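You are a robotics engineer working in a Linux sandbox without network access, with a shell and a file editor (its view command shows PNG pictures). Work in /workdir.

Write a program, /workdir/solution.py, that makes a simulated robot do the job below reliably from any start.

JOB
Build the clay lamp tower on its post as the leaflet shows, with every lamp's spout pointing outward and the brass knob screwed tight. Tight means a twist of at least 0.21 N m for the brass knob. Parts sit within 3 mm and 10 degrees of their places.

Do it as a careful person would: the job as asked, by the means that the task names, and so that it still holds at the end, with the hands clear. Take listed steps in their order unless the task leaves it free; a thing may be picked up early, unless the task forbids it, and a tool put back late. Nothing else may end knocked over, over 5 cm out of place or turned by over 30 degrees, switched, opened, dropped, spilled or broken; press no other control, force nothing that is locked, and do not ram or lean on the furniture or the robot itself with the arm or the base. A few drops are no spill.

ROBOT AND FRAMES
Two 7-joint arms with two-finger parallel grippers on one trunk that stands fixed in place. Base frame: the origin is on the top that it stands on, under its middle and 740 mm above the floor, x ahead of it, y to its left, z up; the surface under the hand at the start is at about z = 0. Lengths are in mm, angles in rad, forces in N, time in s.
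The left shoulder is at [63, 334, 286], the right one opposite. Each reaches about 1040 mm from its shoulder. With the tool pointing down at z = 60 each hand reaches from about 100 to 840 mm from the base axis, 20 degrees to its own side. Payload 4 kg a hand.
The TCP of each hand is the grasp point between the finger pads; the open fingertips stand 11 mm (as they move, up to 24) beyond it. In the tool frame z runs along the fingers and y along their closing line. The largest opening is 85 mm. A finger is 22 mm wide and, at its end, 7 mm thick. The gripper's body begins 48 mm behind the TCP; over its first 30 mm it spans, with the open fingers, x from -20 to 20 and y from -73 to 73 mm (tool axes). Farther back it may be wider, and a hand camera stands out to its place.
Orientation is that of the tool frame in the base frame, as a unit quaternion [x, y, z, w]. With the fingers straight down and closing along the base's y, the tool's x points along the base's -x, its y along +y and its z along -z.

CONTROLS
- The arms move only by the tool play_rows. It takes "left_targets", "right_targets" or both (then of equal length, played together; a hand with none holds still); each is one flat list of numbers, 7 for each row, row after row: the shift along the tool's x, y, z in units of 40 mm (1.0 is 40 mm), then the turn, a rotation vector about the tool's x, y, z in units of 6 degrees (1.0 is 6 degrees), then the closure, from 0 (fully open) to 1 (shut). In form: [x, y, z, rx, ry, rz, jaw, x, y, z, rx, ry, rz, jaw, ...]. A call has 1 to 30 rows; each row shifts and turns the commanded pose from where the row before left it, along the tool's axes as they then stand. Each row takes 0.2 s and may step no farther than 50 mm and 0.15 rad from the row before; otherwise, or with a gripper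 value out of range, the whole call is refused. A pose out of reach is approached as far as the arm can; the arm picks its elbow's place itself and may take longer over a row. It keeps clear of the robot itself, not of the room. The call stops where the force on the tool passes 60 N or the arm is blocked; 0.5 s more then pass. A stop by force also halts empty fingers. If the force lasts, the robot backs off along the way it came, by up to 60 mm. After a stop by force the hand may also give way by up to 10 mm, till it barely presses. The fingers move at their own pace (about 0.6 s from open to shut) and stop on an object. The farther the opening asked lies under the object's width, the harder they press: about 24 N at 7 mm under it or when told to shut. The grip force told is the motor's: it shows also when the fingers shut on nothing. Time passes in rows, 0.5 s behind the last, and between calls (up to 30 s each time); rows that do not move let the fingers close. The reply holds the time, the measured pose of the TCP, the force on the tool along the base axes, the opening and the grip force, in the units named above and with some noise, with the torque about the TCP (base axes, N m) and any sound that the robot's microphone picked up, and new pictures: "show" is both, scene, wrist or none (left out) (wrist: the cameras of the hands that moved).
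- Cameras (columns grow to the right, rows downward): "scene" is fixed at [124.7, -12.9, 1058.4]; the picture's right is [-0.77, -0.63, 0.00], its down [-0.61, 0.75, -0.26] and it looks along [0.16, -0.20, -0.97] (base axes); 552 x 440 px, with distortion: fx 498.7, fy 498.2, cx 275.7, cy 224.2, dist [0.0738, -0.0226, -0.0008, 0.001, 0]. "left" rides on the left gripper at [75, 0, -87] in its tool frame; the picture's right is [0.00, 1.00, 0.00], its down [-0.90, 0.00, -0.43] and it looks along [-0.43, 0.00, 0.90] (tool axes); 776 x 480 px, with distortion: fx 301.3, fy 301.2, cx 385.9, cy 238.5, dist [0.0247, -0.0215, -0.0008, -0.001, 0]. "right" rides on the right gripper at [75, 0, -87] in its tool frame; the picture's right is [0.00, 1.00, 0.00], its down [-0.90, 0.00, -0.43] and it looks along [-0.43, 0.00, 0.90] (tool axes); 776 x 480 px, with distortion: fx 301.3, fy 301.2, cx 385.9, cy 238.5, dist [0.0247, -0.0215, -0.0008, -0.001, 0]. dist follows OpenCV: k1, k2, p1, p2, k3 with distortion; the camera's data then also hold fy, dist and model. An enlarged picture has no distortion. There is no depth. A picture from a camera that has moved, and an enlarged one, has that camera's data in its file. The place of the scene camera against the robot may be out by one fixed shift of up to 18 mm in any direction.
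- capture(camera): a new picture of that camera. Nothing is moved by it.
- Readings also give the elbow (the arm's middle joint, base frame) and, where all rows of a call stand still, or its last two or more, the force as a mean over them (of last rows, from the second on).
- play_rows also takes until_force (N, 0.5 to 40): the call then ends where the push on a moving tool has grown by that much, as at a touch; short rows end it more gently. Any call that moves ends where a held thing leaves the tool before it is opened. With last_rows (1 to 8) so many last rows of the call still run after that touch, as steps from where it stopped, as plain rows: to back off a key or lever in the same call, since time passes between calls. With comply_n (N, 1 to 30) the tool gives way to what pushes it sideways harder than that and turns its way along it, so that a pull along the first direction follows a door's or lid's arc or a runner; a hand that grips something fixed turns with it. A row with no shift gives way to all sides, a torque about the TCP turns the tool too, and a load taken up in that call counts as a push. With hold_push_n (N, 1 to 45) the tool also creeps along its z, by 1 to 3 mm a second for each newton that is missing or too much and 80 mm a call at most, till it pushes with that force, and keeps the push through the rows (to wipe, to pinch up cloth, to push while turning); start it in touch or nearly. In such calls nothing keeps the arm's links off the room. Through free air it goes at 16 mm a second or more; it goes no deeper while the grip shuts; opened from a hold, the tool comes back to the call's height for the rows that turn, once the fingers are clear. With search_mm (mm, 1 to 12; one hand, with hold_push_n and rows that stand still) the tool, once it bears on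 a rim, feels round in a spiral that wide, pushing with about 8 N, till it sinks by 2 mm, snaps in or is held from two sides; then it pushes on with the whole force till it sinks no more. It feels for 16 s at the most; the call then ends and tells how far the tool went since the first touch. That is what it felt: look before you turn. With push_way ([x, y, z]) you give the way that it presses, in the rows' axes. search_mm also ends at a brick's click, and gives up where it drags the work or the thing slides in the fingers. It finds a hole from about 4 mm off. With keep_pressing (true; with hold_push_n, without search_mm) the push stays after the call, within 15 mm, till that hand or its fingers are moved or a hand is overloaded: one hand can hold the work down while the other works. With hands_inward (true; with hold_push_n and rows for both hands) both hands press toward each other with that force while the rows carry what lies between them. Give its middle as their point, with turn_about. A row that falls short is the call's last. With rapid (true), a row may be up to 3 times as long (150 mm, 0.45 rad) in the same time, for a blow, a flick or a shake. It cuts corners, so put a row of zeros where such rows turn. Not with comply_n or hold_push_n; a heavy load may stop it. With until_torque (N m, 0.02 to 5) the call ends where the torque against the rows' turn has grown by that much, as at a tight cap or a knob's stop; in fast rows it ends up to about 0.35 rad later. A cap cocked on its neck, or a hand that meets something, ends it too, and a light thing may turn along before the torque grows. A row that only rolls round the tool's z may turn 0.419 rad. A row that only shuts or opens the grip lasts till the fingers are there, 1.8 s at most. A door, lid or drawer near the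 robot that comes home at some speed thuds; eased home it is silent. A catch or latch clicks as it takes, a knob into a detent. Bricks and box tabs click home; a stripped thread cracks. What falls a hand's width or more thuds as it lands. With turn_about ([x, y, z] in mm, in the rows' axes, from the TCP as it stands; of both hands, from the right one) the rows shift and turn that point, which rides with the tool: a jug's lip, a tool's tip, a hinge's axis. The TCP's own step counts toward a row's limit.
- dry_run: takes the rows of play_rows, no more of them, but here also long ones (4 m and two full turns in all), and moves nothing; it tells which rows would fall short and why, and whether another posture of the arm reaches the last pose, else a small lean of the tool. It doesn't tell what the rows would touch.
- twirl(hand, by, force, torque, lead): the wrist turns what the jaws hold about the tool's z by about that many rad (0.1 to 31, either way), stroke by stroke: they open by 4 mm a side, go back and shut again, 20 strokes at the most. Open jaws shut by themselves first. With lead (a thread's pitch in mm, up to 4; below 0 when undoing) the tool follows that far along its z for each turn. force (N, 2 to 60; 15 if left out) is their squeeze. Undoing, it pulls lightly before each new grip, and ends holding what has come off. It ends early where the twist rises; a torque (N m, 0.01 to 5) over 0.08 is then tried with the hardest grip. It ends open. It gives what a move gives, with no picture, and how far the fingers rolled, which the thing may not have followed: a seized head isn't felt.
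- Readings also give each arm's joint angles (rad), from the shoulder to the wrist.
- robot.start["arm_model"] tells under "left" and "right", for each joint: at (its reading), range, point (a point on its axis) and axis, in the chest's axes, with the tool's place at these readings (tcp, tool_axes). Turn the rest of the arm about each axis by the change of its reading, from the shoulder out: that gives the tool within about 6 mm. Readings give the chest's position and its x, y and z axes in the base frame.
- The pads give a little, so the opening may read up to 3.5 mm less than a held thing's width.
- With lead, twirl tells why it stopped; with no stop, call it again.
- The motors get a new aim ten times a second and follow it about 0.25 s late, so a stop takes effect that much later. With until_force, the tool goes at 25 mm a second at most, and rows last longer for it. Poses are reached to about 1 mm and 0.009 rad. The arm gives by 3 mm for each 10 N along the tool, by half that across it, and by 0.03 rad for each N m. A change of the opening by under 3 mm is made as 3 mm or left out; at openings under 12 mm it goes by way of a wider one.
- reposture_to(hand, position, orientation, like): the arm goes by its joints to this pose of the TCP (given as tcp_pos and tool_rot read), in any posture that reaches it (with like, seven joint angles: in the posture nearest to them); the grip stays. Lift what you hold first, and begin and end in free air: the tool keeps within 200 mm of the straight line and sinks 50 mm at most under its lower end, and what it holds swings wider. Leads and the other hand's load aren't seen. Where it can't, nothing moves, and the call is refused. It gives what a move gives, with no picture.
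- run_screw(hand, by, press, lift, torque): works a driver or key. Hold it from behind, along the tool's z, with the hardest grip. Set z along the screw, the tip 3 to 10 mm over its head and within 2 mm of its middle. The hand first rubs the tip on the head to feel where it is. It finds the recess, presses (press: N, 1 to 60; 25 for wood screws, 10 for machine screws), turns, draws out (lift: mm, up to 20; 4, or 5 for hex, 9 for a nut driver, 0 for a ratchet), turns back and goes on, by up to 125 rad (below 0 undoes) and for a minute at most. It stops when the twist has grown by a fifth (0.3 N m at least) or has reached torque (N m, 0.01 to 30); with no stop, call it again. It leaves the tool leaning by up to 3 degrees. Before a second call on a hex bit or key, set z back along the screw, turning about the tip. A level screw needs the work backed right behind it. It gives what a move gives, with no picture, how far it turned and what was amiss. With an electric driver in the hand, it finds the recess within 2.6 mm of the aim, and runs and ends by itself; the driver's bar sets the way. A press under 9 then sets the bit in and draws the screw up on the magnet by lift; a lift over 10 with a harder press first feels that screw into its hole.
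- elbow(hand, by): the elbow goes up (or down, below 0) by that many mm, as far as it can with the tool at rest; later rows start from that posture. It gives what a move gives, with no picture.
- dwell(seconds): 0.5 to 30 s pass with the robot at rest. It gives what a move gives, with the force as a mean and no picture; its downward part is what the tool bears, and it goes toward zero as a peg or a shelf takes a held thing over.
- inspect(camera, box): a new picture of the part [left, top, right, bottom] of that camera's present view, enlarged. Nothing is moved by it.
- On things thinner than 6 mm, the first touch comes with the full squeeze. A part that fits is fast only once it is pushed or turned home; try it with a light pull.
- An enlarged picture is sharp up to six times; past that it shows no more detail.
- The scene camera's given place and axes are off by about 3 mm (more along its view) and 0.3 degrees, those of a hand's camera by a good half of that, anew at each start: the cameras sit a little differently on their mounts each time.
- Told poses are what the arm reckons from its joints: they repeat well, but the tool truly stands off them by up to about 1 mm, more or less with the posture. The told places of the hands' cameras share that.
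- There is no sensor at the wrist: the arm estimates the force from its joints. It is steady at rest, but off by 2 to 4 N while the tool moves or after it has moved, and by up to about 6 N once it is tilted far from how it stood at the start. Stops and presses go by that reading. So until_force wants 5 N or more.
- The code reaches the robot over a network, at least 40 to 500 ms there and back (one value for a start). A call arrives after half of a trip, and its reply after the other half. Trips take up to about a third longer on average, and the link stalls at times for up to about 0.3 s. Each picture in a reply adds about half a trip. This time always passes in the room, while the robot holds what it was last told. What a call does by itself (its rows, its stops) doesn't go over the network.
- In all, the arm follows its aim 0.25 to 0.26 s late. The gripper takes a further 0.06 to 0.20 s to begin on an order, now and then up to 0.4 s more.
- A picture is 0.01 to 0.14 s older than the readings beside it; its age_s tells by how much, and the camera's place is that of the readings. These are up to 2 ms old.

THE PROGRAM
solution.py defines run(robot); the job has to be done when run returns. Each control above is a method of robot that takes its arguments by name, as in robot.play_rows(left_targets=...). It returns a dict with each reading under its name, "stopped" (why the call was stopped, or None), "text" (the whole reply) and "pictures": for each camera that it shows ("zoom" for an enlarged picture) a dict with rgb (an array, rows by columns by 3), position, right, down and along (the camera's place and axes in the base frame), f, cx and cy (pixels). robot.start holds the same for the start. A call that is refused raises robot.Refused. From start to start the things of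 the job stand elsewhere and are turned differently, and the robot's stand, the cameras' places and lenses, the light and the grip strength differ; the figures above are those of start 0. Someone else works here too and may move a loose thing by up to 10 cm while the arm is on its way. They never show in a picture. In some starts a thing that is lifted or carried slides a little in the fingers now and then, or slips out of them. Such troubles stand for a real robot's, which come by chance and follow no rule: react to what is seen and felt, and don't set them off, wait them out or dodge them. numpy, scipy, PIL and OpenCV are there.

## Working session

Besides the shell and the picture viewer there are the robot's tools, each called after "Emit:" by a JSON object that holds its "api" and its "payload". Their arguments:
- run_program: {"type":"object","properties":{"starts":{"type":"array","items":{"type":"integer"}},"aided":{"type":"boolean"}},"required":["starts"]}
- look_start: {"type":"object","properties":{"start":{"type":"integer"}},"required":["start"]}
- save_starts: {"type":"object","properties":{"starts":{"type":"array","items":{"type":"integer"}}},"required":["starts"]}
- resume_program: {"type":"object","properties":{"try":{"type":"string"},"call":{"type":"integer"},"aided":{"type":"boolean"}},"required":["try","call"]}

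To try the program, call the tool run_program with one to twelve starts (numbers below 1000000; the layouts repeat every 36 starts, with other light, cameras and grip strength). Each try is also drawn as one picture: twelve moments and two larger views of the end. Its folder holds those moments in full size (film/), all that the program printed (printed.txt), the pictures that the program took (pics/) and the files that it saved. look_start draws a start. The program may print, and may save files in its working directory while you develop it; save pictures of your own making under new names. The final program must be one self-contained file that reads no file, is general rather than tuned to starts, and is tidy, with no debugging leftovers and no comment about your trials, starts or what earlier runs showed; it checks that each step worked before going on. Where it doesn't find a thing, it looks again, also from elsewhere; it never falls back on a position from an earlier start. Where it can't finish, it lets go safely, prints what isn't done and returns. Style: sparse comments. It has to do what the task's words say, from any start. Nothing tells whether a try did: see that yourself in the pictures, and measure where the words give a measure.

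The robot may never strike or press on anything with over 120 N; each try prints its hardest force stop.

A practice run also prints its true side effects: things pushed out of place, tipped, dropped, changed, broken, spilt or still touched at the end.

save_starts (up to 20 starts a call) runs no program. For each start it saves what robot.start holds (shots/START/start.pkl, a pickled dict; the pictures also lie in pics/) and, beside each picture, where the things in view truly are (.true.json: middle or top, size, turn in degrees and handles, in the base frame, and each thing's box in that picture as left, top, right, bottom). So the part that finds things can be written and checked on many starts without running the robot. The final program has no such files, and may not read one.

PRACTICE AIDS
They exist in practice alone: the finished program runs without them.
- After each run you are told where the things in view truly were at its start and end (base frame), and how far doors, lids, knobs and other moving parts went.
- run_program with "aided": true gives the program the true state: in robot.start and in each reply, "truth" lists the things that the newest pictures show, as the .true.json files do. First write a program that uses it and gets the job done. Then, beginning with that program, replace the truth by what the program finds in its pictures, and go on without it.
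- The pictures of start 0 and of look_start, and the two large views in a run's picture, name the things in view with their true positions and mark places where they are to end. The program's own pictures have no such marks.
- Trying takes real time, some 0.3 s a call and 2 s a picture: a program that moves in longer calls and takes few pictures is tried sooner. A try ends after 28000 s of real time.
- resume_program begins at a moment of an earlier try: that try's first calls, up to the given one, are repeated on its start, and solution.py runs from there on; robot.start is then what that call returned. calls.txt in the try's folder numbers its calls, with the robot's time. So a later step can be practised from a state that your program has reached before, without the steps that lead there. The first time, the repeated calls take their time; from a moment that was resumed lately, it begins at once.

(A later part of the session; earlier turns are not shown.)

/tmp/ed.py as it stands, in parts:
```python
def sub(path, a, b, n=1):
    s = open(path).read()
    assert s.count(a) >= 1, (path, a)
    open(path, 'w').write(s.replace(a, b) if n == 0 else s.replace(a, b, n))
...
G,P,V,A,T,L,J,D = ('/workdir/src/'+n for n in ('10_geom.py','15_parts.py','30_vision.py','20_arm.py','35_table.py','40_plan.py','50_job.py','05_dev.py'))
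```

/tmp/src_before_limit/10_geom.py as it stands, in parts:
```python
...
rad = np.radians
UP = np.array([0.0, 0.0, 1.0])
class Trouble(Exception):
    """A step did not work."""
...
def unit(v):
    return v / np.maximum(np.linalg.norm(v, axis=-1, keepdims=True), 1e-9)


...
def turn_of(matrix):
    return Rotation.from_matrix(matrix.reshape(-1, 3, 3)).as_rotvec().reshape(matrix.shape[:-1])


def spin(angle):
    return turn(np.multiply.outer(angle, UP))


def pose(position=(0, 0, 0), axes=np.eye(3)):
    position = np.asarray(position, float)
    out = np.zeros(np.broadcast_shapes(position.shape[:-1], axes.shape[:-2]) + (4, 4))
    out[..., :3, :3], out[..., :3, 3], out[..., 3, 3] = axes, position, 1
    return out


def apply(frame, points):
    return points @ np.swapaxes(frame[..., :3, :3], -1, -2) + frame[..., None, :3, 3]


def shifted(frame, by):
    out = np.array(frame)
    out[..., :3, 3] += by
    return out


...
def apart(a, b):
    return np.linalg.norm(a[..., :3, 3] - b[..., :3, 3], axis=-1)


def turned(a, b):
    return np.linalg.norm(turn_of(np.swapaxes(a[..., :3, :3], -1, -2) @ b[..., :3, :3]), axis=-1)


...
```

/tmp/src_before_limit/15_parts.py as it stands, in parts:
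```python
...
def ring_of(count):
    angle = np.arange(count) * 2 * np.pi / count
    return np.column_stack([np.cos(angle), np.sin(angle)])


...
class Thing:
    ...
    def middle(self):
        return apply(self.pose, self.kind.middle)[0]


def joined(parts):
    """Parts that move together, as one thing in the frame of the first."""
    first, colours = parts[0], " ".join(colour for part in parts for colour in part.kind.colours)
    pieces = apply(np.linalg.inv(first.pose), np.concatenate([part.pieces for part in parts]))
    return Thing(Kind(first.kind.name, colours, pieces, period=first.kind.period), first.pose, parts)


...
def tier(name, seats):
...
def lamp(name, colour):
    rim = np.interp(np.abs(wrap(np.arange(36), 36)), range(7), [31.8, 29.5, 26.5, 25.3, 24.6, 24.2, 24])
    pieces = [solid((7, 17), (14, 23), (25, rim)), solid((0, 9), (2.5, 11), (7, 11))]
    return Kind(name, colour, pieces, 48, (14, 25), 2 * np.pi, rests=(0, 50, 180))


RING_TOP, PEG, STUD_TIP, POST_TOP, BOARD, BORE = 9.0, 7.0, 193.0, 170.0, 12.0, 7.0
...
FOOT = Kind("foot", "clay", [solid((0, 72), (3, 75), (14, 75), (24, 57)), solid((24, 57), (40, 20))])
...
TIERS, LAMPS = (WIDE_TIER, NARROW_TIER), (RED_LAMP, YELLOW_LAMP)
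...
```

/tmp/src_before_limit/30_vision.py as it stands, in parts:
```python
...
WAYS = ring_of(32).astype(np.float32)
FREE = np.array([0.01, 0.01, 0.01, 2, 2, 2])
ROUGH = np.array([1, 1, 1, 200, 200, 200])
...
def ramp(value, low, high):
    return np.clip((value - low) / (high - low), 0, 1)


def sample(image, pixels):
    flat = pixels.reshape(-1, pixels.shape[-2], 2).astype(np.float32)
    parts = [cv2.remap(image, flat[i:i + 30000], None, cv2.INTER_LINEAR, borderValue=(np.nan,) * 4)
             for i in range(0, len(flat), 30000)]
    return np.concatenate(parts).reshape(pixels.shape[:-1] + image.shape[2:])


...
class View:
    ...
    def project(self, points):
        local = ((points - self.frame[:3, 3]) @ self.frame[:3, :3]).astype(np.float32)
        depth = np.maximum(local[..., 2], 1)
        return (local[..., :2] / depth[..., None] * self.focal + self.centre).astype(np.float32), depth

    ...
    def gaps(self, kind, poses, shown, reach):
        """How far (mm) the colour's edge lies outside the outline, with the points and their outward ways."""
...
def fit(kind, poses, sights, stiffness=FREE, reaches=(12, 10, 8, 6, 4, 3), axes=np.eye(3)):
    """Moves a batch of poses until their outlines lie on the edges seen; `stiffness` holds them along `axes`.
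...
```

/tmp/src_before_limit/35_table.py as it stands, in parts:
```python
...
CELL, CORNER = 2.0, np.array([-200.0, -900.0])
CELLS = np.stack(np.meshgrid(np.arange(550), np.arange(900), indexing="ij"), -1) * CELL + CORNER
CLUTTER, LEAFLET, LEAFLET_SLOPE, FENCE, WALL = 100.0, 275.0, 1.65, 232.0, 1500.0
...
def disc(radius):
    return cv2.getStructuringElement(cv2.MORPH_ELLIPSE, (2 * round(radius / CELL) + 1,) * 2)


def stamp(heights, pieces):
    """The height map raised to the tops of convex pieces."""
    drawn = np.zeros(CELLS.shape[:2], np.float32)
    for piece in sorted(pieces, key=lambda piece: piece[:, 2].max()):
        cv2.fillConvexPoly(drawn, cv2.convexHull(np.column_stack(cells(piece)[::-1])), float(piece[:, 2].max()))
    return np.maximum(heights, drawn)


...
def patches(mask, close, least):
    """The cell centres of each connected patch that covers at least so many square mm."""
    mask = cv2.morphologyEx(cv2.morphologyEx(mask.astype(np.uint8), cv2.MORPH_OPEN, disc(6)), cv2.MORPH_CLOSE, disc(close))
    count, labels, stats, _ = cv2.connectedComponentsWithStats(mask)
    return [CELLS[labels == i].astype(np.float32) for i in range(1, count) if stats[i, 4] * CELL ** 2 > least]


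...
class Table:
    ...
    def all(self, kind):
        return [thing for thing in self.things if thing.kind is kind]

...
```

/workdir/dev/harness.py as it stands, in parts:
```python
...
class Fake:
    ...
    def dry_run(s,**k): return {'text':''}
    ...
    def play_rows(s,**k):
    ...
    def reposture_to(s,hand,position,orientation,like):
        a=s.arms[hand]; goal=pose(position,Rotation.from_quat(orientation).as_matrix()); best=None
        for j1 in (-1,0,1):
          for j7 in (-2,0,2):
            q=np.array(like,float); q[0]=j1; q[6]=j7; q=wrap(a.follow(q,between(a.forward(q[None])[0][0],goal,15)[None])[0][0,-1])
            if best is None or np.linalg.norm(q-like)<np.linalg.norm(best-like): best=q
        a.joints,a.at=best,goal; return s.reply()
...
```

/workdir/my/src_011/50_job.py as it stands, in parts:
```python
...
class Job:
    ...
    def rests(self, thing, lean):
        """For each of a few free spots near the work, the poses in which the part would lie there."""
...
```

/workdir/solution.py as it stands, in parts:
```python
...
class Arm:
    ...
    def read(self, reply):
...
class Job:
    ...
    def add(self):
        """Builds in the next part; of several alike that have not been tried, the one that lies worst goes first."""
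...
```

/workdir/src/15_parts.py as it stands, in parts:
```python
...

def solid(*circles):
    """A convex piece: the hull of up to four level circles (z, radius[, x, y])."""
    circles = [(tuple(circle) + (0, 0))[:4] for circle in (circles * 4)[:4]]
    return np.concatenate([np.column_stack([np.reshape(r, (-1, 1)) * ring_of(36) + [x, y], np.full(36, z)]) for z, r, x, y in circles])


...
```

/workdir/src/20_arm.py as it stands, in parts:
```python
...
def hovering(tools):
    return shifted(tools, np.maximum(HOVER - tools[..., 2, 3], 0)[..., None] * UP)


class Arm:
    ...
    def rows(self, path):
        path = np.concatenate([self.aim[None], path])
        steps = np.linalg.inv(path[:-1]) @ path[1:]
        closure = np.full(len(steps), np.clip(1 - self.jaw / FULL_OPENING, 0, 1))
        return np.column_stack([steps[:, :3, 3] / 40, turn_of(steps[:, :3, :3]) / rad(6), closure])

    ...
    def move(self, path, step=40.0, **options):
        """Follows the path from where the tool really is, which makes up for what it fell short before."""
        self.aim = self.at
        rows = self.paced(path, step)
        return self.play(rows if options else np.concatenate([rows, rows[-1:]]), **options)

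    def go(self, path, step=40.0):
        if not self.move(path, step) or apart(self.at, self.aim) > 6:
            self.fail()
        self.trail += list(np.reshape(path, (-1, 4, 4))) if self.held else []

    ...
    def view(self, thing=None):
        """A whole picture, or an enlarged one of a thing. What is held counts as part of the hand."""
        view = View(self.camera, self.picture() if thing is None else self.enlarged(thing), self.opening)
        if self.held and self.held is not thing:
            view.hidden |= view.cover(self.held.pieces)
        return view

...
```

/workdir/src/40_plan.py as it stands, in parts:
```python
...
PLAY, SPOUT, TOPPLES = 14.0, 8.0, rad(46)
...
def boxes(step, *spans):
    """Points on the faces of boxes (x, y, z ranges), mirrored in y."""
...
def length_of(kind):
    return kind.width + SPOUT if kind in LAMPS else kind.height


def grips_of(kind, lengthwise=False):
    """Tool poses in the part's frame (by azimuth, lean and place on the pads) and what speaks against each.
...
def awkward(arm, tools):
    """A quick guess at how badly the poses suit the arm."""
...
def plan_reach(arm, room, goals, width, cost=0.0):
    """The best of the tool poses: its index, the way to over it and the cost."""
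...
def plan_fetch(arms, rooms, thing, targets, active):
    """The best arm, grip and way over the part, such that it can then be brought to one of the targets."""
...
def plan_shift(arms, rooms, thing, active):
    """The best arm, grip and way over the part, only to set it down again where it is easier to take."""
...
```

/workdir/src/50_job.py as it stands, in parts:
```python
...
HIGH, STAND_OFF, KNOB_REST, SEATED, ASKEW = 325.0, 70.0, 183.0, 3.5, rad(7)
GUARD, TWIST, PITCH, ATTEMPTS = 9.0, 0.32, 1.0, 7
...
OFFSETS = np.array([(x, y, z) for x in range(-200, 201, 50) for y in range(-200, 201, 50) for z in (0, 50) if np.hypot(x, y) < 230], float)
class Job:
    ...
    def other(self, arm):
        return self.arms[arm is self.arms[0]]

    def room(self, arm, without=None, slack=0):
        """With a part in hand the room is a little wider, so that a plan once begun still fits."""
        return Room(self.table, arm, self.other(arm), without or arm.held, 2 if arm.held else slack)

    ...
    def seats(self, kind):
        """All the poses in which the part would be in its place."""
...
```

```bash
cd /workdir && sed -n 1350,1700p solution.py
```

```text
    # ------------------------------------------------------------ handling

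    def take_over(self, arm):
        if self.active is not arm and self.active:
            self.park(self.active)
        self.active = arm

    def reach(self, goals, width, without=None):
        """Brings either empty hand over one of the tool poses."""
        def effort(arm):
            return awkward(arm, goals).min() + np.linalg.norm(goals[0, :2, 3] - arm.base) / 500 + 0.5 * (arm is not self.active)

        for arm in sorted(self.arms, key=effort):
            self.take_over(arm)
            arm.raise_elbow()
            found = plan_reach(arm, self.room(arm, without), goals, width)
            if found:
                arm.set_jaw(width + PLAY)
                arm.go(found[1])
                return arm, found[0]
        raise Trouble("no arm gets there")

    def free_spots(self, thing, origin):
        """A few places beside the tower with room round them; for a part that stood well on one side, on the other."""
        heights, radius = stamp(self.table.ground, self.table.pieces(thing)), np.abs(thing.kind.pieces[..., :2]).max()
        flat = (heights == self.table.level) & (cv2.morphologyEx(heights, cv2.MORPH_GRADIENT, disc(2)) == 0)
        space = cv2.distanceTransform(flat.astype(np.uint8), cv2.DIST_L2, 5) * CELL - radius
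        sides = np.array([[np.clip(self.centre[0], 350, 390), self.centre[1] + side] for side in (-240, 240)])
        away = np.min([np.linalg.norm(CELLS - side, axis=-1) for side in sides
                       if tilt(origin) > 0.01 or np.linalg.norm(origin[:2, 3] - side) > 120], 0)
        score = np.minimum(space, 45) - away / 10 - np.linalg.norm(CELLS - thing.middle[:2], axis=-1) / 50
        score[space < 8] = -np.inf
        for arm in self.arms:
            score -= 40 * ramp(np.linalg.norm(CELLS - arm.base, axis=-1), 330, 230)
        for _ in range(5):
            cell = np.unravel_index(score.argmax(), score.shape)
            if np.isfinite(score[cell]):
                yield np.r_[CELLS[cell], heights[cell]]
                score[np.linalg.norm(CELLS - CELLS[cell], axis=-1) < 110] = -np.inf

    def choose(self, thing):
        """A plan to pick the part up for its place, or else to set it down better. What goes on the post must stand first."""
        ready = thing.kind in LAMPS or tilt(thing.pose) < 0.01
        rooms = lambda slack=0: [self.room(arm, thing, slack) for arm in self.arms]
        for limit in (6, np.inf):
            plan = plan_fetch(self.arms, rooms(), thing, self.seats(thing.kind), self.active) if ready else plan_shift(self.arms, rooms(), thing, self.active)
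            if plan and plan.cost < limit and self.active in (None, plan.arm):
                return plan
            self.take_over(None)
        for slack, far in ((0, False), (0, True), (2, True), (2, False)):
            self.park(self.arms[1], far)
            plan = plan_shift(self.arms, rooms(slack), thing, None)
            if plan:
                return plan
        raise Trouble(f"there is no way to take the {thing.kind.name}")

    def descend(self, arm, goal, what):
        """Lowers the open fingers round a part."""
        arm.go(shifted(goal, UP * 45), 15)
        if not arm.move(goal, 5, until_force=GUARD) and arm.at[2, 3] > goal[2, 3] + 2:
            self.table.mishaps.append(goal)
            raise Trouble(f"the fingers met something on the way to the {what}")

    def approach(self, thing):
        """Brings the open fingers over the part, and plans anew if it proves to be turned another way."""
        for _ in range(3):
            plan = self.choose(thing)
            arm, goal = plan.arm, thing.pose @ plan.grip
            self.take_over(arm)
            self.table.mishaps.append(goal)
            arm.set_jaw(plan.width + PLAY)
            arm.go(plan.path)
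            arm.go(shifted(goal, UP * STAND_OFF), 30)
            frame = self.confirm(arm, thing)[1]
            if turned(frame, thing.pose) < ASKEW:
                return plan
            thing.pose = frame
            self.table.mishaps.pop()
        raise Trouble(f"the way in which the {thing.kind.name} is turned was not made out")

    def fetch(self, thing, plan):
        """Grips and lifts the part. Until that has worked, the grip stands listed as a mishap."""
        kind, arm, goal = thing.kind, plan.arm, thing.pose @ plan.grip
        self.descend(arm, goal, kind.name)
        view, thing.pose = self.confirm(arm, thing)
        arm.imprint, arm.origin = Imprint(view, thing, arm.at), thing.pose
        arm.set_jaw(kind.width - 8)
        if not kind.width - 5 < arm.opening < max(plan.width, kind.width) + 5 or arm.squeeze < 5:
            raise Trouble(f"the fingers missed the {kind.name}")
        arm.held, arm.grip, centre = thing, np.linalg.inv(arm.at) @ thing.pose, np.mean(kind.band) * UP[None]
        arm.grip[1, 3] += (apply(np.linalg.inv(plan.grip), centre) - apply(arm.grip, centre))[0, 1]
        arm.trail = [arm.at]
        arm.lift()
        self.table.mishaps.pop()

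    def aim_for(self, arm, targets, cost=0.0):
        """Carries the part over the best of the targets and tells which that is; with no way there, back over where it lay."""
        def plan():
            return plan_reach(arm, self.room(arm), targets @ np.linalg.inv(arm.grip), max(arm.held.kind.width, arm.opening), cost)

        found = plan() or arm.raise_elbow() or plan() or arm.retrace() or plan()
        if found:
            arm.go(found[1])
            return found[0]

    def release(self, arm):
        arm.set_jaw(max(arm.held.kind.width, round(arm.opening)) + PLAY)
        arm.held = None
        arm.lift()

    def lower(self, arm, target, entry, press, searches=0):
        """Lowers the part to the target, whose mouth lies `entry` higher; tells by how much it stopped short."""
        goal = target @ np.linalg.inv(arm.grip)
        for height, step in ((entry + 30, 30), (entry + 14, 8), (entry + 6, 4)):
            if arm.at[2, 3] > goal[2, 3] + height:
                arm.go(shifted(goal, UP * height), step)
        for search in range(searches + 1):
            if search:
                goal = shifted(goal, arm.feel_for_hole() * [1, 1, 0])
            for height, step in ((entry - 3, 2), (5, 5), (-press, 1.5)):
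                if arm.at[2, 3] > goal[2, 3] + height + 1 and not arm.move(shifted(goal, UP * height), step, until_force=GUARD):
                    break
            short = arm.at[2, 3] - goal[2, 3]
            if short < SEATED or short > entry + 4 or not arm.holds():
                break
        return short

    def deliver(self, arm):
        """Puts the held part in its place and lets go; tells whether it came to that."""
        thing, kind = arm.held, arm.held.kind
        for attempt in range(3):
            if self.aim_for(arm, self.seats(kind)) is None:
                return False
            self.measure_tower(arm, 1 if kind in LAMPS else 2)
            for _ in range(3):
                index, before = self.aim_for(arm, self.seats(kind)), thing.pose
                if index is None or not self.follow(arm):
                    return False
                if abs(tilt(thing.pose) - tilt(before)) < rad(3):
                    break
            seat = self.seats(kind)[index]
            entry = PEG if kind in LAMPS else STUD_TIP - kind.plain(seat)[2, 3]
            short = self.lower(arm, seat, entry, 0 if kind in (*LAMPS, KNOB) else 3, kind not in LAMPS)
            if not arm.holds() and short > entry - 8:
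                raise Trouble(f"the {kind.name} left the fingers")
            if short < SEATED or not arm.holds():
                self.release(arm)
                thing.pose = kind.plain(seat)
                return True
            arm.rise(HOVER)
        return False

    def set_down(self, arm):
        """Puts the held part on a free spot, upright if it can, or else back where it lay."""
        thing = arm.held
        self.follow(arm)
        tools, cost = (part[0] for part in ways_down(thing.kind, np.linalg.inv(arm.grip)[None], arm.opening))
        rests, cost = pose(axes=spin(AZIMUTHS))[:, None] @ tools @ arm.grip, np.tile(cost, len(AZIMUTHS))
        spots = np.reshape(list(self.free_spots(thing, arm.origin)), (-1, 3))
        rests = np.reshape([shifted(rests, spot) for spot in spots], (-1, 4, 4))
        cost = (cost + 0.4 * np.arange(len(spots))[:, None]).ravel()
        index = self.aim_for(arm, rests, cost)
        target = arm.origin if index is None else rests[index]
        if index is None:
            self.table.mishaps.append(target @ np.linalg.inv(arm.grip))
        self.follow(arm)
        self.lower(arm, target, 8, 1)
        self.release(arm)
        thing.pose = thing.kind.plain(target)

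    def recover(self):
        """Sets down what is still held and takes the hands up."""
        for arm in self.arms:
            arm.read(self.robot.dwell(seconds=0.5))
            if arm.holds():
                arm.rise(HOVER)
                self.set_down(arm)
            arm.held = None
            if arm.at[2, 3] < HOVER - 3:
                arm.set_jaw(min(max(arm.jaw, arm.opening + PLAY), FULL_OPENING))
                arm.rise(HOVER)

    def close_in(self, thing, grips):
        """Puts the open fingers round a part that is on the post."""
        goals = lambda: pose([*self.post.pose[:2, 3], thing.pose[2, 3]]) @ grips
        arm, _ = self.reach(goals(), thing.kind.width, thing)
        self.measure_tower(arm, 2)
        arm, index = self.reach(goals(), thing.kind.width, thing)
        self.descend(arm, goals()[index], thing.kind.name)
        return arm

    def feel_for_bead(self, kind):
        """A bead that has fallen onto the post does not show against the clay; the fingers can tell."""
        bead, (grips, cost) = Thing(kind, self.seats(kind)[0]), grips_of(kind)
        arm = self.close_in(bead, grips[cost < 0.5])
        arm.held, arm.grip = bead, np.linalg.inv(arm.at) @ bead.pose
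        arm.set_jaw(kind.width - 8)
        found = arm.holds()
        self.release(arm)
        if found:
            bead.pose = self.seats(kind)[0]
            self.table.things.append(bead)
        return found and self.accept(bead)

    def add(self):
        """Builds in the next part; of several alike that have not been tried, the one that lies worst goes first."""
        kind = self.todo()[0]
        loose = [thing for thing in self.table.all(kind) if not thing.placed]
        if not loose:
            if kind.flip is not None and self.attempt and self.feel_for_bead(kind):
                return
            raise Trouble(f"no {kind.name} was found")
        tries = lambda thing: sum(np.linalg.norm(thing.middle - point) < 20 for point in self.tried)
        thing = min(loose, key=lambda thing: 10 * tries(thing) - tilt(thing.pose) - 4 * (thing.middle[2] > 45))
        self.tried.append(thing.middle)
        for _ in range(5):
            if kind in TIERS:
                self.measure_post()
            self.examine(thing)
            if self.accept(thing):
                return
            plan = self.approach(thing)
            self.fetch(thing, plan)
            if not (plan.direct and self.deliver(plan.arm)):
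                self.set_down(plan.arm)
            elif self.verify(plan.arm, thing):
                return
        raise Trouble(f"the {kind.name} would not go into its place")

    def twirl(self, arm, height, by, **options):
        """Turns the knob, which stands at about that height; tells how far the fingers rolled and whether the twist stopped them."""
        arm.set_jaw(KNOB.width + PLAY)
        arm.go(pose([*self.post.pose[:2, 3], height + KNOB_GRIP], arm.at[:3, :3]), 4)
        reply = arm.read(self.robot.twirl(hand=arm.hand, by=by, force=15, lead=np.sign(by) * PITCH, **options))
        arm.aim, arm.jaw = arm.at, None
        return abs(reply["fingers rolled"]), "torque" in (reply["stopped"] or "")

    def tighten(self):
        """Screws the knob down until even a fresh grip can't turn it, and looks whether it has come down onto the tier."""
        knob, home = self.table.all(KNOB)[0], self.stack - KNOB.height
        height, knob.pose[2, 3] = np.clip(knob.pose[2, 3], home, KNOB_REST), home
        arm = self.close_in(knob, pose(UP * (height - home + KNOB_GRIP), tool_axes(AZIMUTHS)))
        if self.jammed:
            self.twirl(arm, KNOB_REST, -2 * np.pi)
        for _ in range(8):
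            rolled, stopped = self.twirl(arm, height, 31, torque=TWIST)
            height, tight = max(height - PITCH * rolled / (2 * np.pi), home), stopped and rolled < 1
            if tight:
                break
        arm.set_jaw(KNOB.width + PLAY)
        arm.lift()
        views = self.study(arm, knob, 2)
        frame, misfit, seen = best_of(*fit(KNOB, knob.pose, self.table.sights(knob, views), UPRIGHT))
        self.jammed = tight and misfit < 1.2 and frame[2, 3] > home + 3.5
        if self.jammed or not tight:
            knob.pose[2, 3] = frame[2, 3]
            raise Trouble("the knob did not go down tight")

    def insist(self, step):
        """Does a step; after trouble it tidies up, looks at the whole table again and starts the step anew."""
        for self.attempt in range(ATTEMPTS):
            try:
                if self.attempt:
                    self.recover()
                    self.survey((-40, 0, 40)[self.attempt % 3])
                return step()
            except self.setbacks as trouble:
                print(f"Trouble: {trouble}")
                failure = trouble
        raise failure

    def look_round(self):
        if not self.attempt:
            self.survey()

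    def build(self):
        self.begin()
        self.insist(self.look_round)
        for _ in range(2 * len(STEPS)):
            if not self.todo():
                self.insist(self.tighten)
                self.insist(self.look_round)
                if not self.todo():
                    return
            self.insist(self.add)
        raise Trouble("parts keep coming out of their places")


def run(robot):
    job = Job(robot)
    try:
        job.build()
    except job.setbacks as trouble:
        left = [kind.name for kind in job.todo()] + ["tightening the knob"]
        print(f"Not finished, as {trouble}. Still to do: {', '.join(left)}.")
    try:
        job.recover()
        job.take_over(None)
    except job.setbacks as trouble:
        print(f"The hands could not be taken aside: {trouble}.")
```

```bash
cd /workdir && python3 - <<'E'
import ast,re,collections
src=open('solution.py').read()
tree=ast.parse(src)
words=collections.Counter(re.findall(r'[A-Za-z_]\w*',src))
names=set()
for n in ast.walk(tree):
    if isinstance(n,(ast.FunctionDef,ast.ClassDef)): names.add(n.name)
    if isinstance(n,ast.Name) and isinstance(n.ctx,ast.Store): names.add(n.id)
    if isinstance(n,ast.Attribute) and isinstance(n.ctx,ast.Store): names.add(n.attr)
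    if isinstance(n,ast.alias): names.add(n.asname or n.name)
    if isinstance(n,ast.arg): names.add(n.arg)
print('once:',[n for n in names if words[n]<2])
# locals stored but never loaded
for f in ast.walk(tree):
    if isinstance(f,ast.FunctionDef):
        st={n.id for n in ast.walk(f) if isinstance(n,ast.Name) and isinstance(n.ctx,ast.Store)}|{a.arg for a in f.args.args}
        ld={n.id for n in ast.walk(f) if isinstance(n,ast.Name) and isinstance(n.ctx,ast.Load)}
        u=st-ld-{'_','self'}
        if u: print(f.name,u)
# attributes stored, never loaded
st={n.attr for n in ast.walk(tree) if isinstance(n,ast.Attribute) and isinstance(n.ctx,ast.Store)}
ld={n.attr for n in ast.walk(tree) if isinstance(n,ast.Attribute) and isinstance(n.ctx,ast.Load)}
print('attrs',st-ld)
L=[len(l) for l in src.splitlines()]
print([ (t,sum(l>t for l in L)) for t in (100,110,120,130,140,150)])
for i,l in enumerate(src.splitlines()):
    if len(l)>132: print(i+1,len(l),l.strip()[:170])
E
grep -n "# dev" src/*.py | wc -l; cat /tmp/ed.py; python3 -c "import pyflakes" ; python3 -c "import black"
```

```text
once: ['run']
verify {'seen'}
deliver {'attempt'}
tighten {'seen'}
attrs {'torque', 'force'}
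[(100, 227), (110, 135), (120, 65), (130, 17), (140, 6), (150, 1)]
108 135 return np.concatenate([np.column_stack([np.reshape(r, (-1, 1)) * ring_of(36) + [x, y], np.full(36, z)]) for z, r, x, y in circles])
229 137 return np.array([[(x * back, y * side, z) for x, y, z in piece for back in (-1, 1)] for piece in (finger, palm) for side in (-1, 1)])
374 143 gap, valid, rim, normal, scale = (np.concatenate(a, 1) for a in zip(*[view.gaps(kind, poses, shown, reach) for view, shown in sights]))
436 141 poses, misfit, _ = fit(kind, pose(middle - axes @ kind.middle[0], axes), sights, np.maximum(stiffness, FREE * ROUGH), (14, 12, 8, 6))
486 141 seen = sample(cv2.GaussianBlur(field, (0, 0), blur * view.focal[0] / 600), view.project(apply(poses(moves), self.points))[0])
487 138 score = np.nansum(seen * self.edges, (1, 2)) / ((self.edges ** 2).sum() + 1) - 0.004 * ((moves / self.SPREAD) ** 2).sum(1)
617 142 raise Trouble(f"the {self.held.kind.name} slipped from the fingers" if lost else f"the {self.hand} arm did not get where it was sent")
894 142 self.ground = np.maximum(self.ground, np.minimum(behind * (10 + behind.cumsum(0) * CELL * LEAFLET_SLOPE), LEAFLET)).astype(np.float32)
988 138 cost += 3 * (apart(tools, mishap) < 25) * (np.abs(tools[:, :3, 1] @ mishap[:3, 1]) * (tools[:, :3, 2] @ mishap[:3, 2]) > 0.92)
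1128 139 OFFSETS = np.array([(x, y, z) for x in range(-200, 201, 50) for y in range(-200, 201, 50) for z in (0, 50) if np.hypot(x, y) < 230], float)
1267 136 if seen > 8 and (misfit > 1.9 + thing.kind.gloss or apart(frame, thing.pose) > (4 if turned(frame, thing.pose) < ASKEW else 8)):
1323 135 rings = tier.pose @ pose([[*seat, RING_TOP - PEG] for seat in tier.kind.seats], spin(np.arctan2(*tier.kind.seats.T[::-1])))
1324 135 return np.array([ring for ring in rings if all(apart(ring, thing.pose) > 25 for thing in self.done if thing.kind is kind)])
1395 158 plan = plan_fetch(self.arms, rooms(), thing, self.seats(thing.kind), self.active) if ready else plan_shift(self.arms, rooms(), thing, self.active)
1580 133 """Turns the knob, which stands at about that height; tells how far the fingers rolled and whether the twist stopped them."""
37
def sub(path, a, b, n=1):
    s = open(path).read()
    assert s.count(a) >= 1, (path, a)
    open(path, 'w').write(s.replace(a, b) if n == 0 else s.replace(a, b, n))
def span(path, a, b, new):
    s = open(path).read(); i = s.index(a); j = s.index(b, i) if b else len(s)
    open(path, 'w').write(s[:i] + new + s[j:])
G,P,V,A,T,L,J,D = ('/workdir/src/'+n for n in ('10_geom.py','15_parts.py','30_vision.py','20_arm.py','35_table.py','40_plan.py','50_job.py','05_dev.py'))Traceback (most recent call last):
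  File "<string>", line 1, in <module>
    import pyflakes
ModuleNotFoundError: No module named 'pyflakes'
Traceback (most recent call last):
  File "<string>", line 1, in <module>
    import black
ModuleNotFoundError: No module named 'black'
```

```bash
cd /workdir && cp solution.py /tmp/before.py && cp -r src /tmp/src_before && for f in src/1*.py src/[2-5]*.py; do awk -v f=$f 'length($0)>120 && $0 !~ /# dev$/ {print f":"NR":"$0}' $f; done; grep -n "\.force\|\.torque" src/*.py
```

```text
src/15_parts.py:13:    return np.concatenate([np.column_stack([np.reshape(r, (-1, 1)) * ring_of(36) + [x, y], np.full(36, z)]) for z, r, x, y in circles])
src/20_arm.py:95:        """The path cut into rows of at most `step` mm. No joint may turn fast, or the arm swings its elbow to relieve it."""
src/20_arm.py:106:            reply = self.read(self.robot.play_rows(**{f"{self.hand}_targets": self.rows(part).ravel().tolist()}, **options))
src/20_arm.py:128:        raise Trouble(f"the {self.held.kind.name} slipped from the fingers" if lost else f"the {self.hand} arm did not get where it was sent")
src/20_arm.py:162:        self.read(self.robot.reposture_to(hand=self.hand, position=goal[:3, 3].tolist(), like=[float(angle) for angle in like],
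src/20_arm.py:167:        """With the upper arm upright, the first and third joints wind up against each other and later throw the elbow aside."""
src/20_arm.py:193:        return "would fall short" not in self.robot.dry_run(**{f"{self.hand}_targets": self.rows(path).ravel().tolist()})["text"]
src/30_vision.py:43:    finger = [(15, half - 3, tip + 3), (15, half + 15, tip + 3), (15, half - 3, -40), (15, half + 45, tip - 45), (15, 85, -50)]
src/30_vision.py:45:    return np.array([[(x * back, y * side, z) for x, y, z in piece for back in (-1, 1)] for piece in (finger, palm) for side in (-1, 1)])
src/30_vision.py:65:        self.offset = np.array([(left + right) / 2 * (ahead - 123.7), 17.3 - (row_a + row_b) / 2 * (116.8 - ahead), ahead])
src/30_vision.py:134:        """The level square whose sides show the sharpest edges: its pose, and how far it stands out from other headings."""
src/30_vision.py:176:        normal = WAYS @ self.frame[:3, :2].T - (((pixels - self.centre) / self.focal) * WAYS).sum(-1)[..., None] * self.frame[:3, 2]
src/30_vision.py:179:        return [flat(a) for a in (np.where(valid, found * scale / stretch, 0), valid, rim, normal / stretch[..., None], scale)]
src/30_vision.py:190:        gap, valid, rim, normal, scale = (np.concatenate(a, 1) for a in zip(*[view.gaps(kind, poses, shown, reach) for view, shown in sights]))
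src/30_vision.py:195:        step = np.linalg.solve(weighted @ slope + hold, weighted @ gap[..., None] - hold @ (moved + np.zeros((len(poses), 6, 1))))
src/30_vision.py:199:    left = np.minimum(np.abs(gap - (slope @ step[..., None])[..., 0]) + 3 * (np.abs(gap) > 0.9 * np.maximum(reach, 2.5 * scale)), 3)
src/30_vision.py:217:    """A bead's outline hardly shows how it leans, but the dark mouth of its bore does: its axes, and how clear that is."""
src/30_vision.py:224:        ring = lambda radius: sample(image, view.project(apply(mouths, np.column_stack([radius * ring_of(24), np.zeros(24)])))[0])
src/30_vision.py:252:        poses, misfit, _ = fit(kind, pose(middle - axes @ kind.middle[0], axes), sights, np.maximum(stiffness, FREE * ROUGH), (14, 12, 8, 6))
src/30_vision.py:290:                                           np.where(slope > 0, (margin - height) / slope, 1e4).min(1)) for margin in (0, 1))
src/30_vision.py:303:                seen = sample(cv2.GaussianBlur(field, (0, 0), blur * view.focal[0] / 600), view.project(apply(poses(moves), self.points))[0])
src/30_vision.py:304:                score = np.nansum(seen * self.edges, (1, 2)) / ((self.edges ** 2).sum() + 1) - 0.004 * ((moves / self.SPREAD) ** 2).sum(1)
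src/35_table.py:36:    mask = cv2.morphologyEx(cv2.morphologyEx(mask.astype(np.uint8), cv2.MORPH_OPEN, disc(6)), cv2.MORPH_CLOSE, disc(close))
src/35_table.py:46:        inside = (stamp(0, apply(pose([*CELLS[half, half], 1], spin(bearing)), kind.pieces)) > 0)[:2 * half + 1, :2 * half + 1]
src/35_table.py:82:        """A function that tells how far the part would float above what it can rest on, and whether anything props it."""
src/35_table.py:101:                    if missing[thing.kind] and all(np.linalg.norm(other.middle - thing.middle) > 28 for other in self.things):
src/35_table.py:110:        """Looks for a tier that lies aslant: it fills the space where the views agree on clay that no other part explains."""
src/35_table.py:111:        grid = np.moveaxis(np.indices((140, 210, 70)), 0, -1) * step + np.r_[self.all(FOOT)[0].pose[:2, 3] - [440, 630], -102]
src/35_table.py:123:            score = votes[hubs[:, None] + (points @ axes.T / step).round().astype(int) @ (np.array(inner.strides))].sum(1)
src/35_table.py:184:        return np.isfinite(sample(shown, view.project(around)[0])).mean() - np.linalg.norm(point - view.frame[:3, 3]) / 1000
src/35_table.py:187:        """Maps the boards, the leaflet and whatever else is not bare table, and fences off the walls ahead and to the right."""
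src/35_table.py:191:        boards = [cv2.minAreaRect(patch) for patch in patches(plane(lambda v, c: v.colours["wood"], BOARD) > 0.5, 12, 20000)]
src/35_table.py:192:        self.level = stamp(0, [np.column_stack([cv2.boxPoints(box), np.full(4, BOARD)]) for box in boards if max(box[1]) < 330])
src/35_table.py:194:        self.ground = np.maximum(self.level, CLUTTER * cv2.morphologyEx((~bare).astype(np.float32), cv2.MORPH_OPEN, disc(10)))
src/35_table.py:201:        self.ground = np.maximum(self.ground, np.minimum(behind * (10 + behind.cumsum(0) * CELL * LEAFLET_SLOPE), LEAFLET)).astype(np.float32)
src/40_plan.py:14:        grid = np.stack(np.meshgrid(*[np.linspace(a, b, int(np.ceil((b - a) / step)) + 1) for a, b in span]), -1).reshape(-1, 3)
src/40_plan.py:24:    fingers = boxes(5, ((-7.5, 7.5), (half, out + 7), (tip - 1, tip)), ((-11, 11), (half, out + 7), (tip - 38, tip - 3)),
src/40_plan.py:27:                 ((-55, -32), (0, 22), (-122, -85)), ((-37, 97), (0, 21), (-117, -100)), ((63, 97), (0, 21), (-100, -84)),
src/40_plan.py:29:    tube = [np.column_stack([(38 if z > -160 else 47) * ring_of(20), np.full(20, z)]) for z in np.arange(-100, -340, -15)]
src/40_plan.py:52:    cost = np.where(touch < 5, np.inf, 0.25 * np.maximum(12 - touch, 0)) + 0.06 * np.maximum(13 - depth, 0) + 2 * (depth < 6)
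src/40_plan.py:81:        """For each tool pose: 0 with room to spare, more where it is tight or went wrong before, infinite at a touch."""
src/40_plan.py:90:            cost += 3 * (apart(tools, mishap) < 25) * (np.abs(tools[:, :3, 1] @ mishap[:3, 1]) * (tools[:, :3, 2] @ mishap[:3, 2]) > 0.92)
src/40_plan.py:109:    far = np.maximum(np.linalg.norm(wrist, axis=-1), np.linalg.norm(wrist + (hovering(tools) - tools)[..., :3, 3], axis=-1))
src/40_plan.py:111:    return np.where((near < 250) | (far > 728), np.inf, 0.35 * (1 - facing) + ramp(near, 330, 250) + ramp(far, 640, 730))
src/40_plan.py:139:        self.cost, self.paths, self.places, self.joints = cost[best], paths[best], places[best], angles[best, self.ACROSS - 1]
src/40_plan.py:186:            options += [(total[i], arm, room, there, onward, i, grips[index[1:]][i]) for i in np.flatnonzero(np.isfinite(total))]
src/40_plan.py:203:    return tools, np.where(scrapes | (lean > kind.rests[-1] + 0.3), np.inf, 2 * (lean > 0.02) + 2 * lean + 4 * (lean > TOPPLES))
src/40_plan.py:211:            width, (grips, cost) = (length_of(kind) if lengthwise else kind.width) - 2 * room.slack, grips_of(kind, lengthwise)
src/50_job.py:8:OFFSETS = np.array([(x, y, z) for x in range(-200, 201, 50) for y in range(-200, 201, 50) for z in (0, 50) if np.hypot(x, y) < 230], float)
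src/50_job.py:106:        """Enlarged views of a thing from places near the hand where neither the fingers, their load nor a shoulder hide it.
src/50_job.py:111:        score = np.nan_to_num(sample((~wide.hidden).astype(np.float32), wide.project(rim[bare] - OFFSETS[:, None])[0])).mean(1)
src/50_job.py:135:        goals = np.concatenate([shifted(goals, -distance * unit(goals[:, :3, 0] * [1, 1, 0])) for distance in distances])
src/50_job.py:153:        if seen > 8 and (misfit > 1.9 + thing.kind.gloss or apart(frame, thing.pose) > (4 if turned(frame, thing.pose) < ASKEW else 8)):
src/50_job.py:182:        top = joined([self.top] + [lamp for lamp in self.done if lamp.kind in LAMPS and lamp.pose[2, 3] > self.top.pose[2, 3]])
src/50_job.py:212:            rings = tier.pose @ pose([[*seat, RING_TOP - PEG] for seat in tier.kind.seats], spin(np.arctan2(*tier.kind.seats.T[::-1])))
src/50_job.py:213:            return np.array([ring for ring in rings if all(apart(ring, thing.pose) > 25 for thing in self.done if thing.kind is kind)])
src/50_job.py:230:        """Looks at a part that has just been let go. A bead, which does not show against the clay, was felt going home."""
src/50_job.py:250:            return awkward(arm, goals).min() + np.linalg.norm(goals[0, :2, 3] - arm.base) / 500 + 0.5 * (arm is not self.active)
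src/50_job.py:281:        """A plan to pick the part up for its place, or else to set it down better. What goes on the post must stand first."""
src/50_job.py:286:            plan = plan_fetch(self.arms, rooms(), thing, self.seats(thing.kind), self.active) if ready else plan_shift(self.arms, rooms(), thing, self.active)
src/50_job.py:340:        """Carries the part over the best of the targets and tells which that is; with no way there, back over where it lay."""
src/50_job.py:342:            return plan_reach(arm, self.room(arm), targets @ np.linalg.inv(arm.grip), max(arm.held.kind.width, arm.opening), cost)
src/50_job.py:366:                if arm.at[2, 3] > goal[2, 3] + height + 1 and not arm.move(shifted(goal, UP * height), step, until_force=GUARD):
src/50_job.py:478:        """Turns the knob, which stands at about that height; tells how far the fingers rolled and whether the twist stopped them."""
src/50_job.py:487:        """Screws the knob down until even a fresh grip can't turn it, and looks whether it has come down onto the tier."""
src/20_arm.py:30:        self.joints, self.force, self.torque = value("joint angles"), value("wrist_force"), value("torque")
src/20_arm.py:108:                note("   stopped:", reply["stopped"].split("): ")[-1][:60], self.at[:3, 3], self.force, self.opening)  # dev
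src/50_job.py:330:        note("   gripped", arm.opening, arm.squeeze, arm.at[:3, 3] - goal[:3, 3], arm.force)  # dev
src/50_job.py:360:        note("   over the mouth", arm.at[:3, 3] - goal[:3, 3], np.degrees(turn_of(arm.at[:3, :3] @ goal[:3, :3].T)), arm.force)  # dev
src/50_job.py:364:                note("   searched", arm.at[:3, 3] - (target @ np.linalg.inv(arm.grip))[:3, 3], arm.force)  # dev
src/50_job.py:368:            note("   lowered", arm.at[:3, 3] - goal[:3, 3], np.degrees(turn_of(arm.at[:3, :3] @ goal[:3, :3].T)), arm.force, arm.opening)  # dev
src/50_job.py:482:        note("   twirl", reply["stopped"], arm.at[:3, 3] - self.post.pose[:3, 3], arm.opening, arm.force, reply.get("fingers rolled"))  # dev
```

```bash
cd /workdir && cat > /tmp/tidy.py <<'E'
import sys; sys.path.insert(0,'/tmp')
from ed import *
R = {
(P,13): '''    return np.concatenate([np.column_stack([np.reshape(r, (-1, 1)) * ring_of(36) + [x, y], np.full(36, z)])
                           for z, r, x, y in circles])''',
(A,30): '''        self.joints = value("joint angles")
        self.force = value("wrist_force")  # dev''',
(A,95): '''        """The path cut into rows of at most `step` mm. No joint may turn fast, or the elbow swings to relieve it."""''',
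(A,106): '''            reply = self.read(self.robot.play_rows(**self.rows(part), **options))''',
(A,128): '''        raise Trouble(f"the {self.held.kind.name} slipped from the fingers" if lost
                      else f"the {self.hand} arm did not get where it was sent")''',
(A,162): '''        self.read(self.robot.reposture_to(hand=self.hand, position=goal[:3, 3].tolist(), like=list(map(float, like)),''',
(A,167): '''        """With the upper arm upright, joints 1 and 3 wind up against each other and later throw the elbow aside."""''',
(A,193): '''        return "would fall short" not in self.robot.dry_run(**self.rows(path))["text"]''',
(V,43): '''    finger = [(15, half - 3, tip + 3), (15, half + 15, tip + 3), (15, half - 3, -40), (15, half + 45, tip - 45),
              (15, 85, -50)]''',
(V,45): '''    return np.array([[(x * back, y * side, z) for x, y, z in piece for back in (-1, 1)]
                     for piece in (finger, palm) for side in (-1, 1)])''',
(V,65): '''        self.offset = np.array([(left + right) / 2 * (ahead - 123.7),
                                17.3 - (row_a + row_b) / 2 * (116.8 - ahead), ahead])''',
(V,134): '''        """The level square whose sides show the sharpest edges: its pose, and how far its heading stands out."""''',
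(V,176): '''        outward = (((pixels - self.centre) / self.focal) * WAYS).sum(-1)
        normal = WAYS @ self.frame[:3, :2].T - outward[..., None] * self.frame[:3, 2]''',
(V,179): '''        gap = np.where(valid, found * scale / stretch, 0)
        return [flat(a) for a in (gap, valid, rim, normal / stretch[..., None], scale)]''',
(V,190): '''        readings = [view.gaps(kind, poses, shown, reach) for view, shown in sights]
        gap, valid, rim, normal, scale = (np.concatenate(a, 1) for a in zip(*readings))''',
(V,195): '''        pull = weighted @ gap[..., None] - hold @ (moved + np.zeros((len(poses), 6, 1)))
        step = np.linalg.solve(weighted @ slope + hold, pull)''',
(V,199): '''    lost = np.abs(gap) > 0.9 * np.maximum(reach, 2.5 * scale)
    left = np.minimum(np.abs(gap - (slope @ step[..., None])[..., 0]) + 3 * lost, 3)''',
(V,217): '''    """A bead's outline hardly shows how it leans, but the dark mouth of its bore does: its axes, and how clearly."""''',
(V,224): '''        ring = lambda radius: sample(image, view.project(apply(mouths, radius * flat_ring(24)))[0])''',
(V,252): '''        starts = pose(middle - axes @ kind.middle[0], axes)
        poses, misfit, _ = fit(kind, starts, sights, np.maximum(stiffness, FREE * ROUGH), (14, 12, 8, 6))''',
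(V,290): '''                                           np.where(slope > 0, (margin - height) / slope, 1e4).min(1))
                                          for margin in (0, 1))''',
(V,303): '''                blurred = cv2.GaussianBlur(field, (0, 0), blur * view.focal[0] / 600)
                seen = sample(blurred, view.project(apply(poses(moves), self.points))[0])''',
(V,304): '''                match = np.nansum(seen * self.edges, (1, 2)) / ((self.edges ** 2).sum() + 1)
                score = match - 0.004 * ((moves / self.SPREAD) ** 2).sum(1)''',
(T,36): '''    mask = cv2.morphologyEx(mask.astype(np.uint8), cv2.MORPH_OPEN, disc(6))
    mask = cv2.morphologyEx(mask, cv2.MORPH_CLOSE, disc(close))''',
(T,46): '''        inside = stamp(0, apply(pose([*CELLS[half, half], 1], spin(bearing)), kind.pieces)) > 0''',
(T,47): '''        inside = inside[:2 * half + 1, :2 * half + 1].astype(np.float32)''',
(T,82): '''        """A function that tells how far the part would float above its support, and whether anything props it."""''',
(T,101): '''                    alone = all(np.linalg.norm(other.middle - thing.middle) > 28 for other in self.things)
                    if missing[thing.kind] and alone:''',
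(T,110): '''        """Looks for a tier that lies aslant, in the space where the views agree on clay that no other part explains."""''',
(T,111): '''        corner = np.r_[self.all(FOOT)[0].pose[:2, 3] - [440, 630], -102]
        grid = np.moveaxis(np.indices((140, 210, 70)), 0, -1) * step + corner''',
(T,123): '''            offsets = (points @ axes.T / step).round().astype(int) @ np.array(inner.strides)
            score = votes[hubs[:, None] + offsets].sum(1)''',
(T,183): '''        around = view.project(point + 20 * flat_ring(8))[0]''',
(T,184): '''        return np.isfinite(sample(shown, around)).mean() - np.linalg.norm(point - view.frame[:3, 3]) / 1000''',
(T,187): '''        """Maps the boards, the leaflet and all else that is not bare table; fences off the walls ahead and right."""''',
(T,191): '''        wood = plane(lambda v, c: v.colours["wood"], BOARD) > 0.5
        boards = [cv2.minAreaRect(patch) for patch in patches(wood, 12, 20000)]''',
(T,192): '''        self.level = stamp(0, [np.column_stack([cv2.boxPoints(box), np.full(4, BOARD)])
                               for box in boards if max(box[1]) < 330])''',
(T,194): '''        clutter = cv2.morphologyEx((~bare).astype(np.float32), cv2.MORPH_OPEN, disc(10))
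        self.ground = np.maximum(self.level, CLUTTER * clutter)''',
(T,201): '''        slope = np.minimum(behind * (10 + behind.cumsum(0) * CELL * LEAFLET_SLOPE), LEAFLET)
        self.ground = np.maximum(self.ground, slope).astype(np.float32)''',
(L,14): '''        marks = [np.linspace(a, b, int(np.ceil((b - a) / step)) + 1) for a, b in span]
        grid = np.stack(np.meshgrid(*marks), -1).reshape(-1, 3)''',
(L,24): '''    fingers = boxes(5, ((-7.5, 7.5), (half, out + 7), (tip - 1, tip)),
                    ((-11, 11), (half, out + 7), (tip - 38, tip - 3)),''',
(L,27): '''                 ((-55, -32), (0, 22), (-122, -85)), ((-37, 97), (0, 21), (-117, -100)),''',
(L,28): '''                 ((63, 97), (0, 21), (-100, -84)), ((35, 80), (0, 47), (-175, -133)))''',
(L,29): '''    tube = [(38 if z > -160 else 47) * flat_ring(20) + z * UP for z in np.arange(-100, -340, -15)]''',
(L,52): '''    cost = np.where(touch < 5, np.inf, 0.25 * np.maximum(12 - touch, 0))
    cost += 0.06 * np.maximum(13 - depth, 0) + 2 * (depth < 6)''',
(L,81): '''        """For each tool pose: 0 with room to spare, more where it is tight or failed before, infinite at a touch."""''',
(L,90): '''            alike = np.abs(tools[:, :3, 1] @ mishap[:3, 1]) * (tools[:, :3, 2] @ mishap[:3, 2]) > 0.92
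            cost += 3 * (apart(tools, mishap) < 25) * alike''',
(L,109): '''    high = wrist + (hovering(tools) - tools)[..., :3, 3]
    far = np.maximum(np.linalg.norm(wrist, axis=-1), np.linalg.norm(high, axis=-1))''',
(L,111): '''    cost = 0.35 * (1 - facing) + ramp(near, 330, 250) + ramp(far, 640, 730)
    return np.where((near < 250) | (far > 728), np.inf, cost)''',
(L,139): '''        self.cost, self.paths, self.places = cost[best], paths[best], places[best]
        self.joints = angles[best, self.ACROSS - 1]''',
(L,186): '''            options += [(total[i], arm, room, there, onward, i, grips[index[1:]][i])
                        for i in np.flatnonzero(np.isfinite(total))]''',
(L,203): '''    cost = 2 * (lean > 0.02) + 2 * lean + 4 * (lean > TOPPLES)
    return tools, np.where(scrapes | (lean > kind.rests[-1] + 0.3), np.inf, cost)''',
(L,211): '''            width = (length_of(kind) if lengthwise else kind.width) - 2 * room.slack
            grips, cost = grips_of(kind, lengthwise)''',
(J,8): '''OFFSETS = np.array([(x, y, z) for x in range(-200, 201, 50) for y in range(-200, 201, 50) for z in (0, 50)
                    if np.hypot(x, y) < 230], float)''',
(J,106): '''        """Enlarged views of a thing from near the hand, where neither the fingers, their load nor a shoulder hide it.''',
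(J,111): '''        pixels = wide.project(rim[bare] - OFFSETS[:, None])[0]
        score = np.nan_to_num(sample((~wide.hidden).astype(np.float32), pixels)).mean(1)''',
(J,135): '''        ahead = unit(goals[:, :3, 0] * [1, 1, 0])
        goals = np.concatenate([shifted(goals, -distance * ahead) for distance in distances])''',
(J,153): '''        leeway = 4 if turned(frame, thing.pose) < ASKEW else 8
        if seen > 8 and (misfit > 1.9 + thing.kind.gloss or apart(frame, thing.pose) > leeway):''',
(J,182): '''        lamps = [lamp for lamp in self.done if lamp.kind in LAMPS and lamp.pose[2, 3] > self.top.pose[2, 3]]
        top = joined([self.top] + lamps)''',
(J,212): '''            outward = spin(np.arctan2(*tier.kind.seats.T[::-1]))
            rings = tier.pose @ pose([[*seat, RING_TOP - PEG] for seat in tier.kind.seats], outward)''',
(J,213): '''            taken = [thing.pose for thing in self.done if thing.kind is kind]
            return np.array([ring for ring in rings if all(apart(ring, frame) > 25 for frame in taken)])''',
(J,230): '''        """Looks at a part that has just been let go. A bead does not show against the clay, but was felt going home."""''',
(J,250): '''            distance = np.linalg.norm(goals[0, :2, 3] - arm.base)
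            return awkward(arm, goals).min() + distance / 500 + 0.5 * (arm is not self.active)''',
(J,281): '''        """A plan to take the part to its place, or else to set it down better. What goes on the post must stand."""''',
(J,286): '''            if ready:
                plan = plan_fetch(self.arms, rooms(), thing, self.seats(thing.kind), self.active)
            else:
                plan = plan_shift(self.arms, rooms(), thing, self.active)''',
(J,340): '''        """Carries the part over the best of the targets and tells which; with no way there, back over where it lay."""''',
(J,342): '''            width = max(arm.held.kind.width, arm.opening)
            return plan_reach(arm, self.room(arm), targets @ np.linalg.inv(arm.grip), width, cost)''',
(J,366): '''                stage = shifted(goal, UP * height)
                if arm.at[2, 3] > stage[2, 3] + 1 and not arm.move(stage, step, until_force=GUARD):''',
(J,478): '''        """Turns the knob, at about that height; tells how far the fingers rolled and whether the twist stopped them."""''',
(J,487): '''        """Screws the knob down until a fresh grip can't turn it, and looks whether it has come down onto the tier."""''',
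}
for path in (P,A,V,T,L,J):
    lines=open(path).read().split('\n')
    for (p,n),new in R.items():
        if p==path:
            if len(lines[n-1])<=120: print('short line replaced:',p[-12:],n,lines[n-1])
            lines[n-1]=new
    open(path,'w').write('\n'.join(lines))
sub(P,'''def solid(*circles):''','''def flat_ring(count):
    return np.column_stack([ring_of(count), np.zeros(count)])


def solid(*circles):''')
sub(A,'''        return np.column_stack([steps[:, :3, 3] / 40, turn_of(steps[:, :3, :3]) / rad(6), closure])''',
'''        rows = np.column_stack([steps[:, :3, 3] / 40, turn_of(steps[:, :3, :3]) / rad(6), closure])
        return {f"{self.hand}_targets": rows.ravel().tolist()}''')
E
python3 /tmp/tidy.py; grep -n "\.rows(" src/*.py dev/*.py | head; grep -n "seen = refit\|seen = best_of\|for attempt in range(3)" -A2 src/50_job.py; tail -c 200 src/30_vision.py | cat -A | tail -4; head -3 src/20_arm.py | cat -A; grep -n "torque" src/05_dev.py dev/*.py | head
```

```text
short line replaced: rc/20_arm.py 30         self.joints, self.force, self.torque = value("joint angles"), value("wrist_force"), value("torque")
short line replaced: /35_table.py 47         inside = inside.astype(np.float32)
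short line replaced: /35_table.py 183         around = point + 20 * np.column_stack([ring_of(8), np.zeros(8)])
short line replaced: c/40_plan.py 28                  ((35, 80), (0, 47), (-175, -133)))
src/20_arm.py:108:            reply = self.read(self.robot.play_rows(**self.rows(part), **options))
src/20_arm.py:196:        return "would fall short" not in self.robot.dry_run(**self.rows(path))["text"]
153:        frame, misfit, seen = refit(thing, self.table.sights(thing, [view]), NEARLY_STILL, reaches=(8, 6, 4, 3),
154-                                    axes=thing.pose[:3, :3] if thing.kind in LAMPS else np.eye(3))
155-        check(self, "confirm d%s r%s" % change(thing.pose, frame, arm.at[:3, :3]), Thing(thing.kind, frame, [thing]), misfit, seen, [view])  # dev
--
190:            frame, misfit, seen = best_of(*fit(top.kind, top.pose, self.table.sights(top, views, arm.held), ON_LEVEL))
191-            check(self, "tower d%s r%.1f" % ((frame - top.pose)[:3, 3], np.degrees(wrap(heading(frame) - heading(top.pose)))), Thing(top.kind, frame, top.parts), misfit, seen, views)  # dev
192-            # Past a load, little shows of the foot: that counts for less than what was seen before.
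--
240:            frame, misfit, seen = refit(thing, self.table.sights(thing, views), NEARLY_LEVEL)
241-            check(self, "verify d%s r%s" % change(thing.pose, frame, np.eye(3)), Thing(thing.kind, frame, thing.parts), misfit, seen, views)  # dev
242-            if misfit > 1.2:
--
390:        for attempt in range(3):
391-            if self.aim_for(arm, self.seats(kind)) is None:
392-                return False
--
514:        frame, misfit, seen = best_of(*fit(KNOB, knob.pose, self.table.sights(knob, views), UPRIGHT))
515-        check(self, "tight %s" % frame[:3, 3], Thing(KNOB, frame, knob.parts), misfit, seen, views)  # dev
516-        self.jammed = tight and misfit < 1.2 and frame[2, 3] > home + 3.5
   best, spread = elite[0], 1.5 * np.cov(elite.T)$
            found.append((score.max(), best))$
        score, best = max(found, key=lambda entry: entry[0])$
        return poses(best[None])[0], score$
$
# ---------------------------------------------------------------- arms$
$
dev/e3.py:37:        r=x.up(robot.twirl(hand='right',by=31,force=15,torque=0.3,lead=1.0)); print(r['text'][:1500])
dev/harness.py:14:            r.update({f'{h}_tcp_pos':a.at[:3,3],f'{h}_tool_rot':Rotation.from_matrix(a.at[:3,:3]).as_quat(),f'{h}_joint angles':a.joints,f'{h}_wrist_force':[0,0,0],f'{h}_torque':[0,0,0],f'{h}_opening':a.opening,f'{h}_finger_force':a.squeeze})
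```

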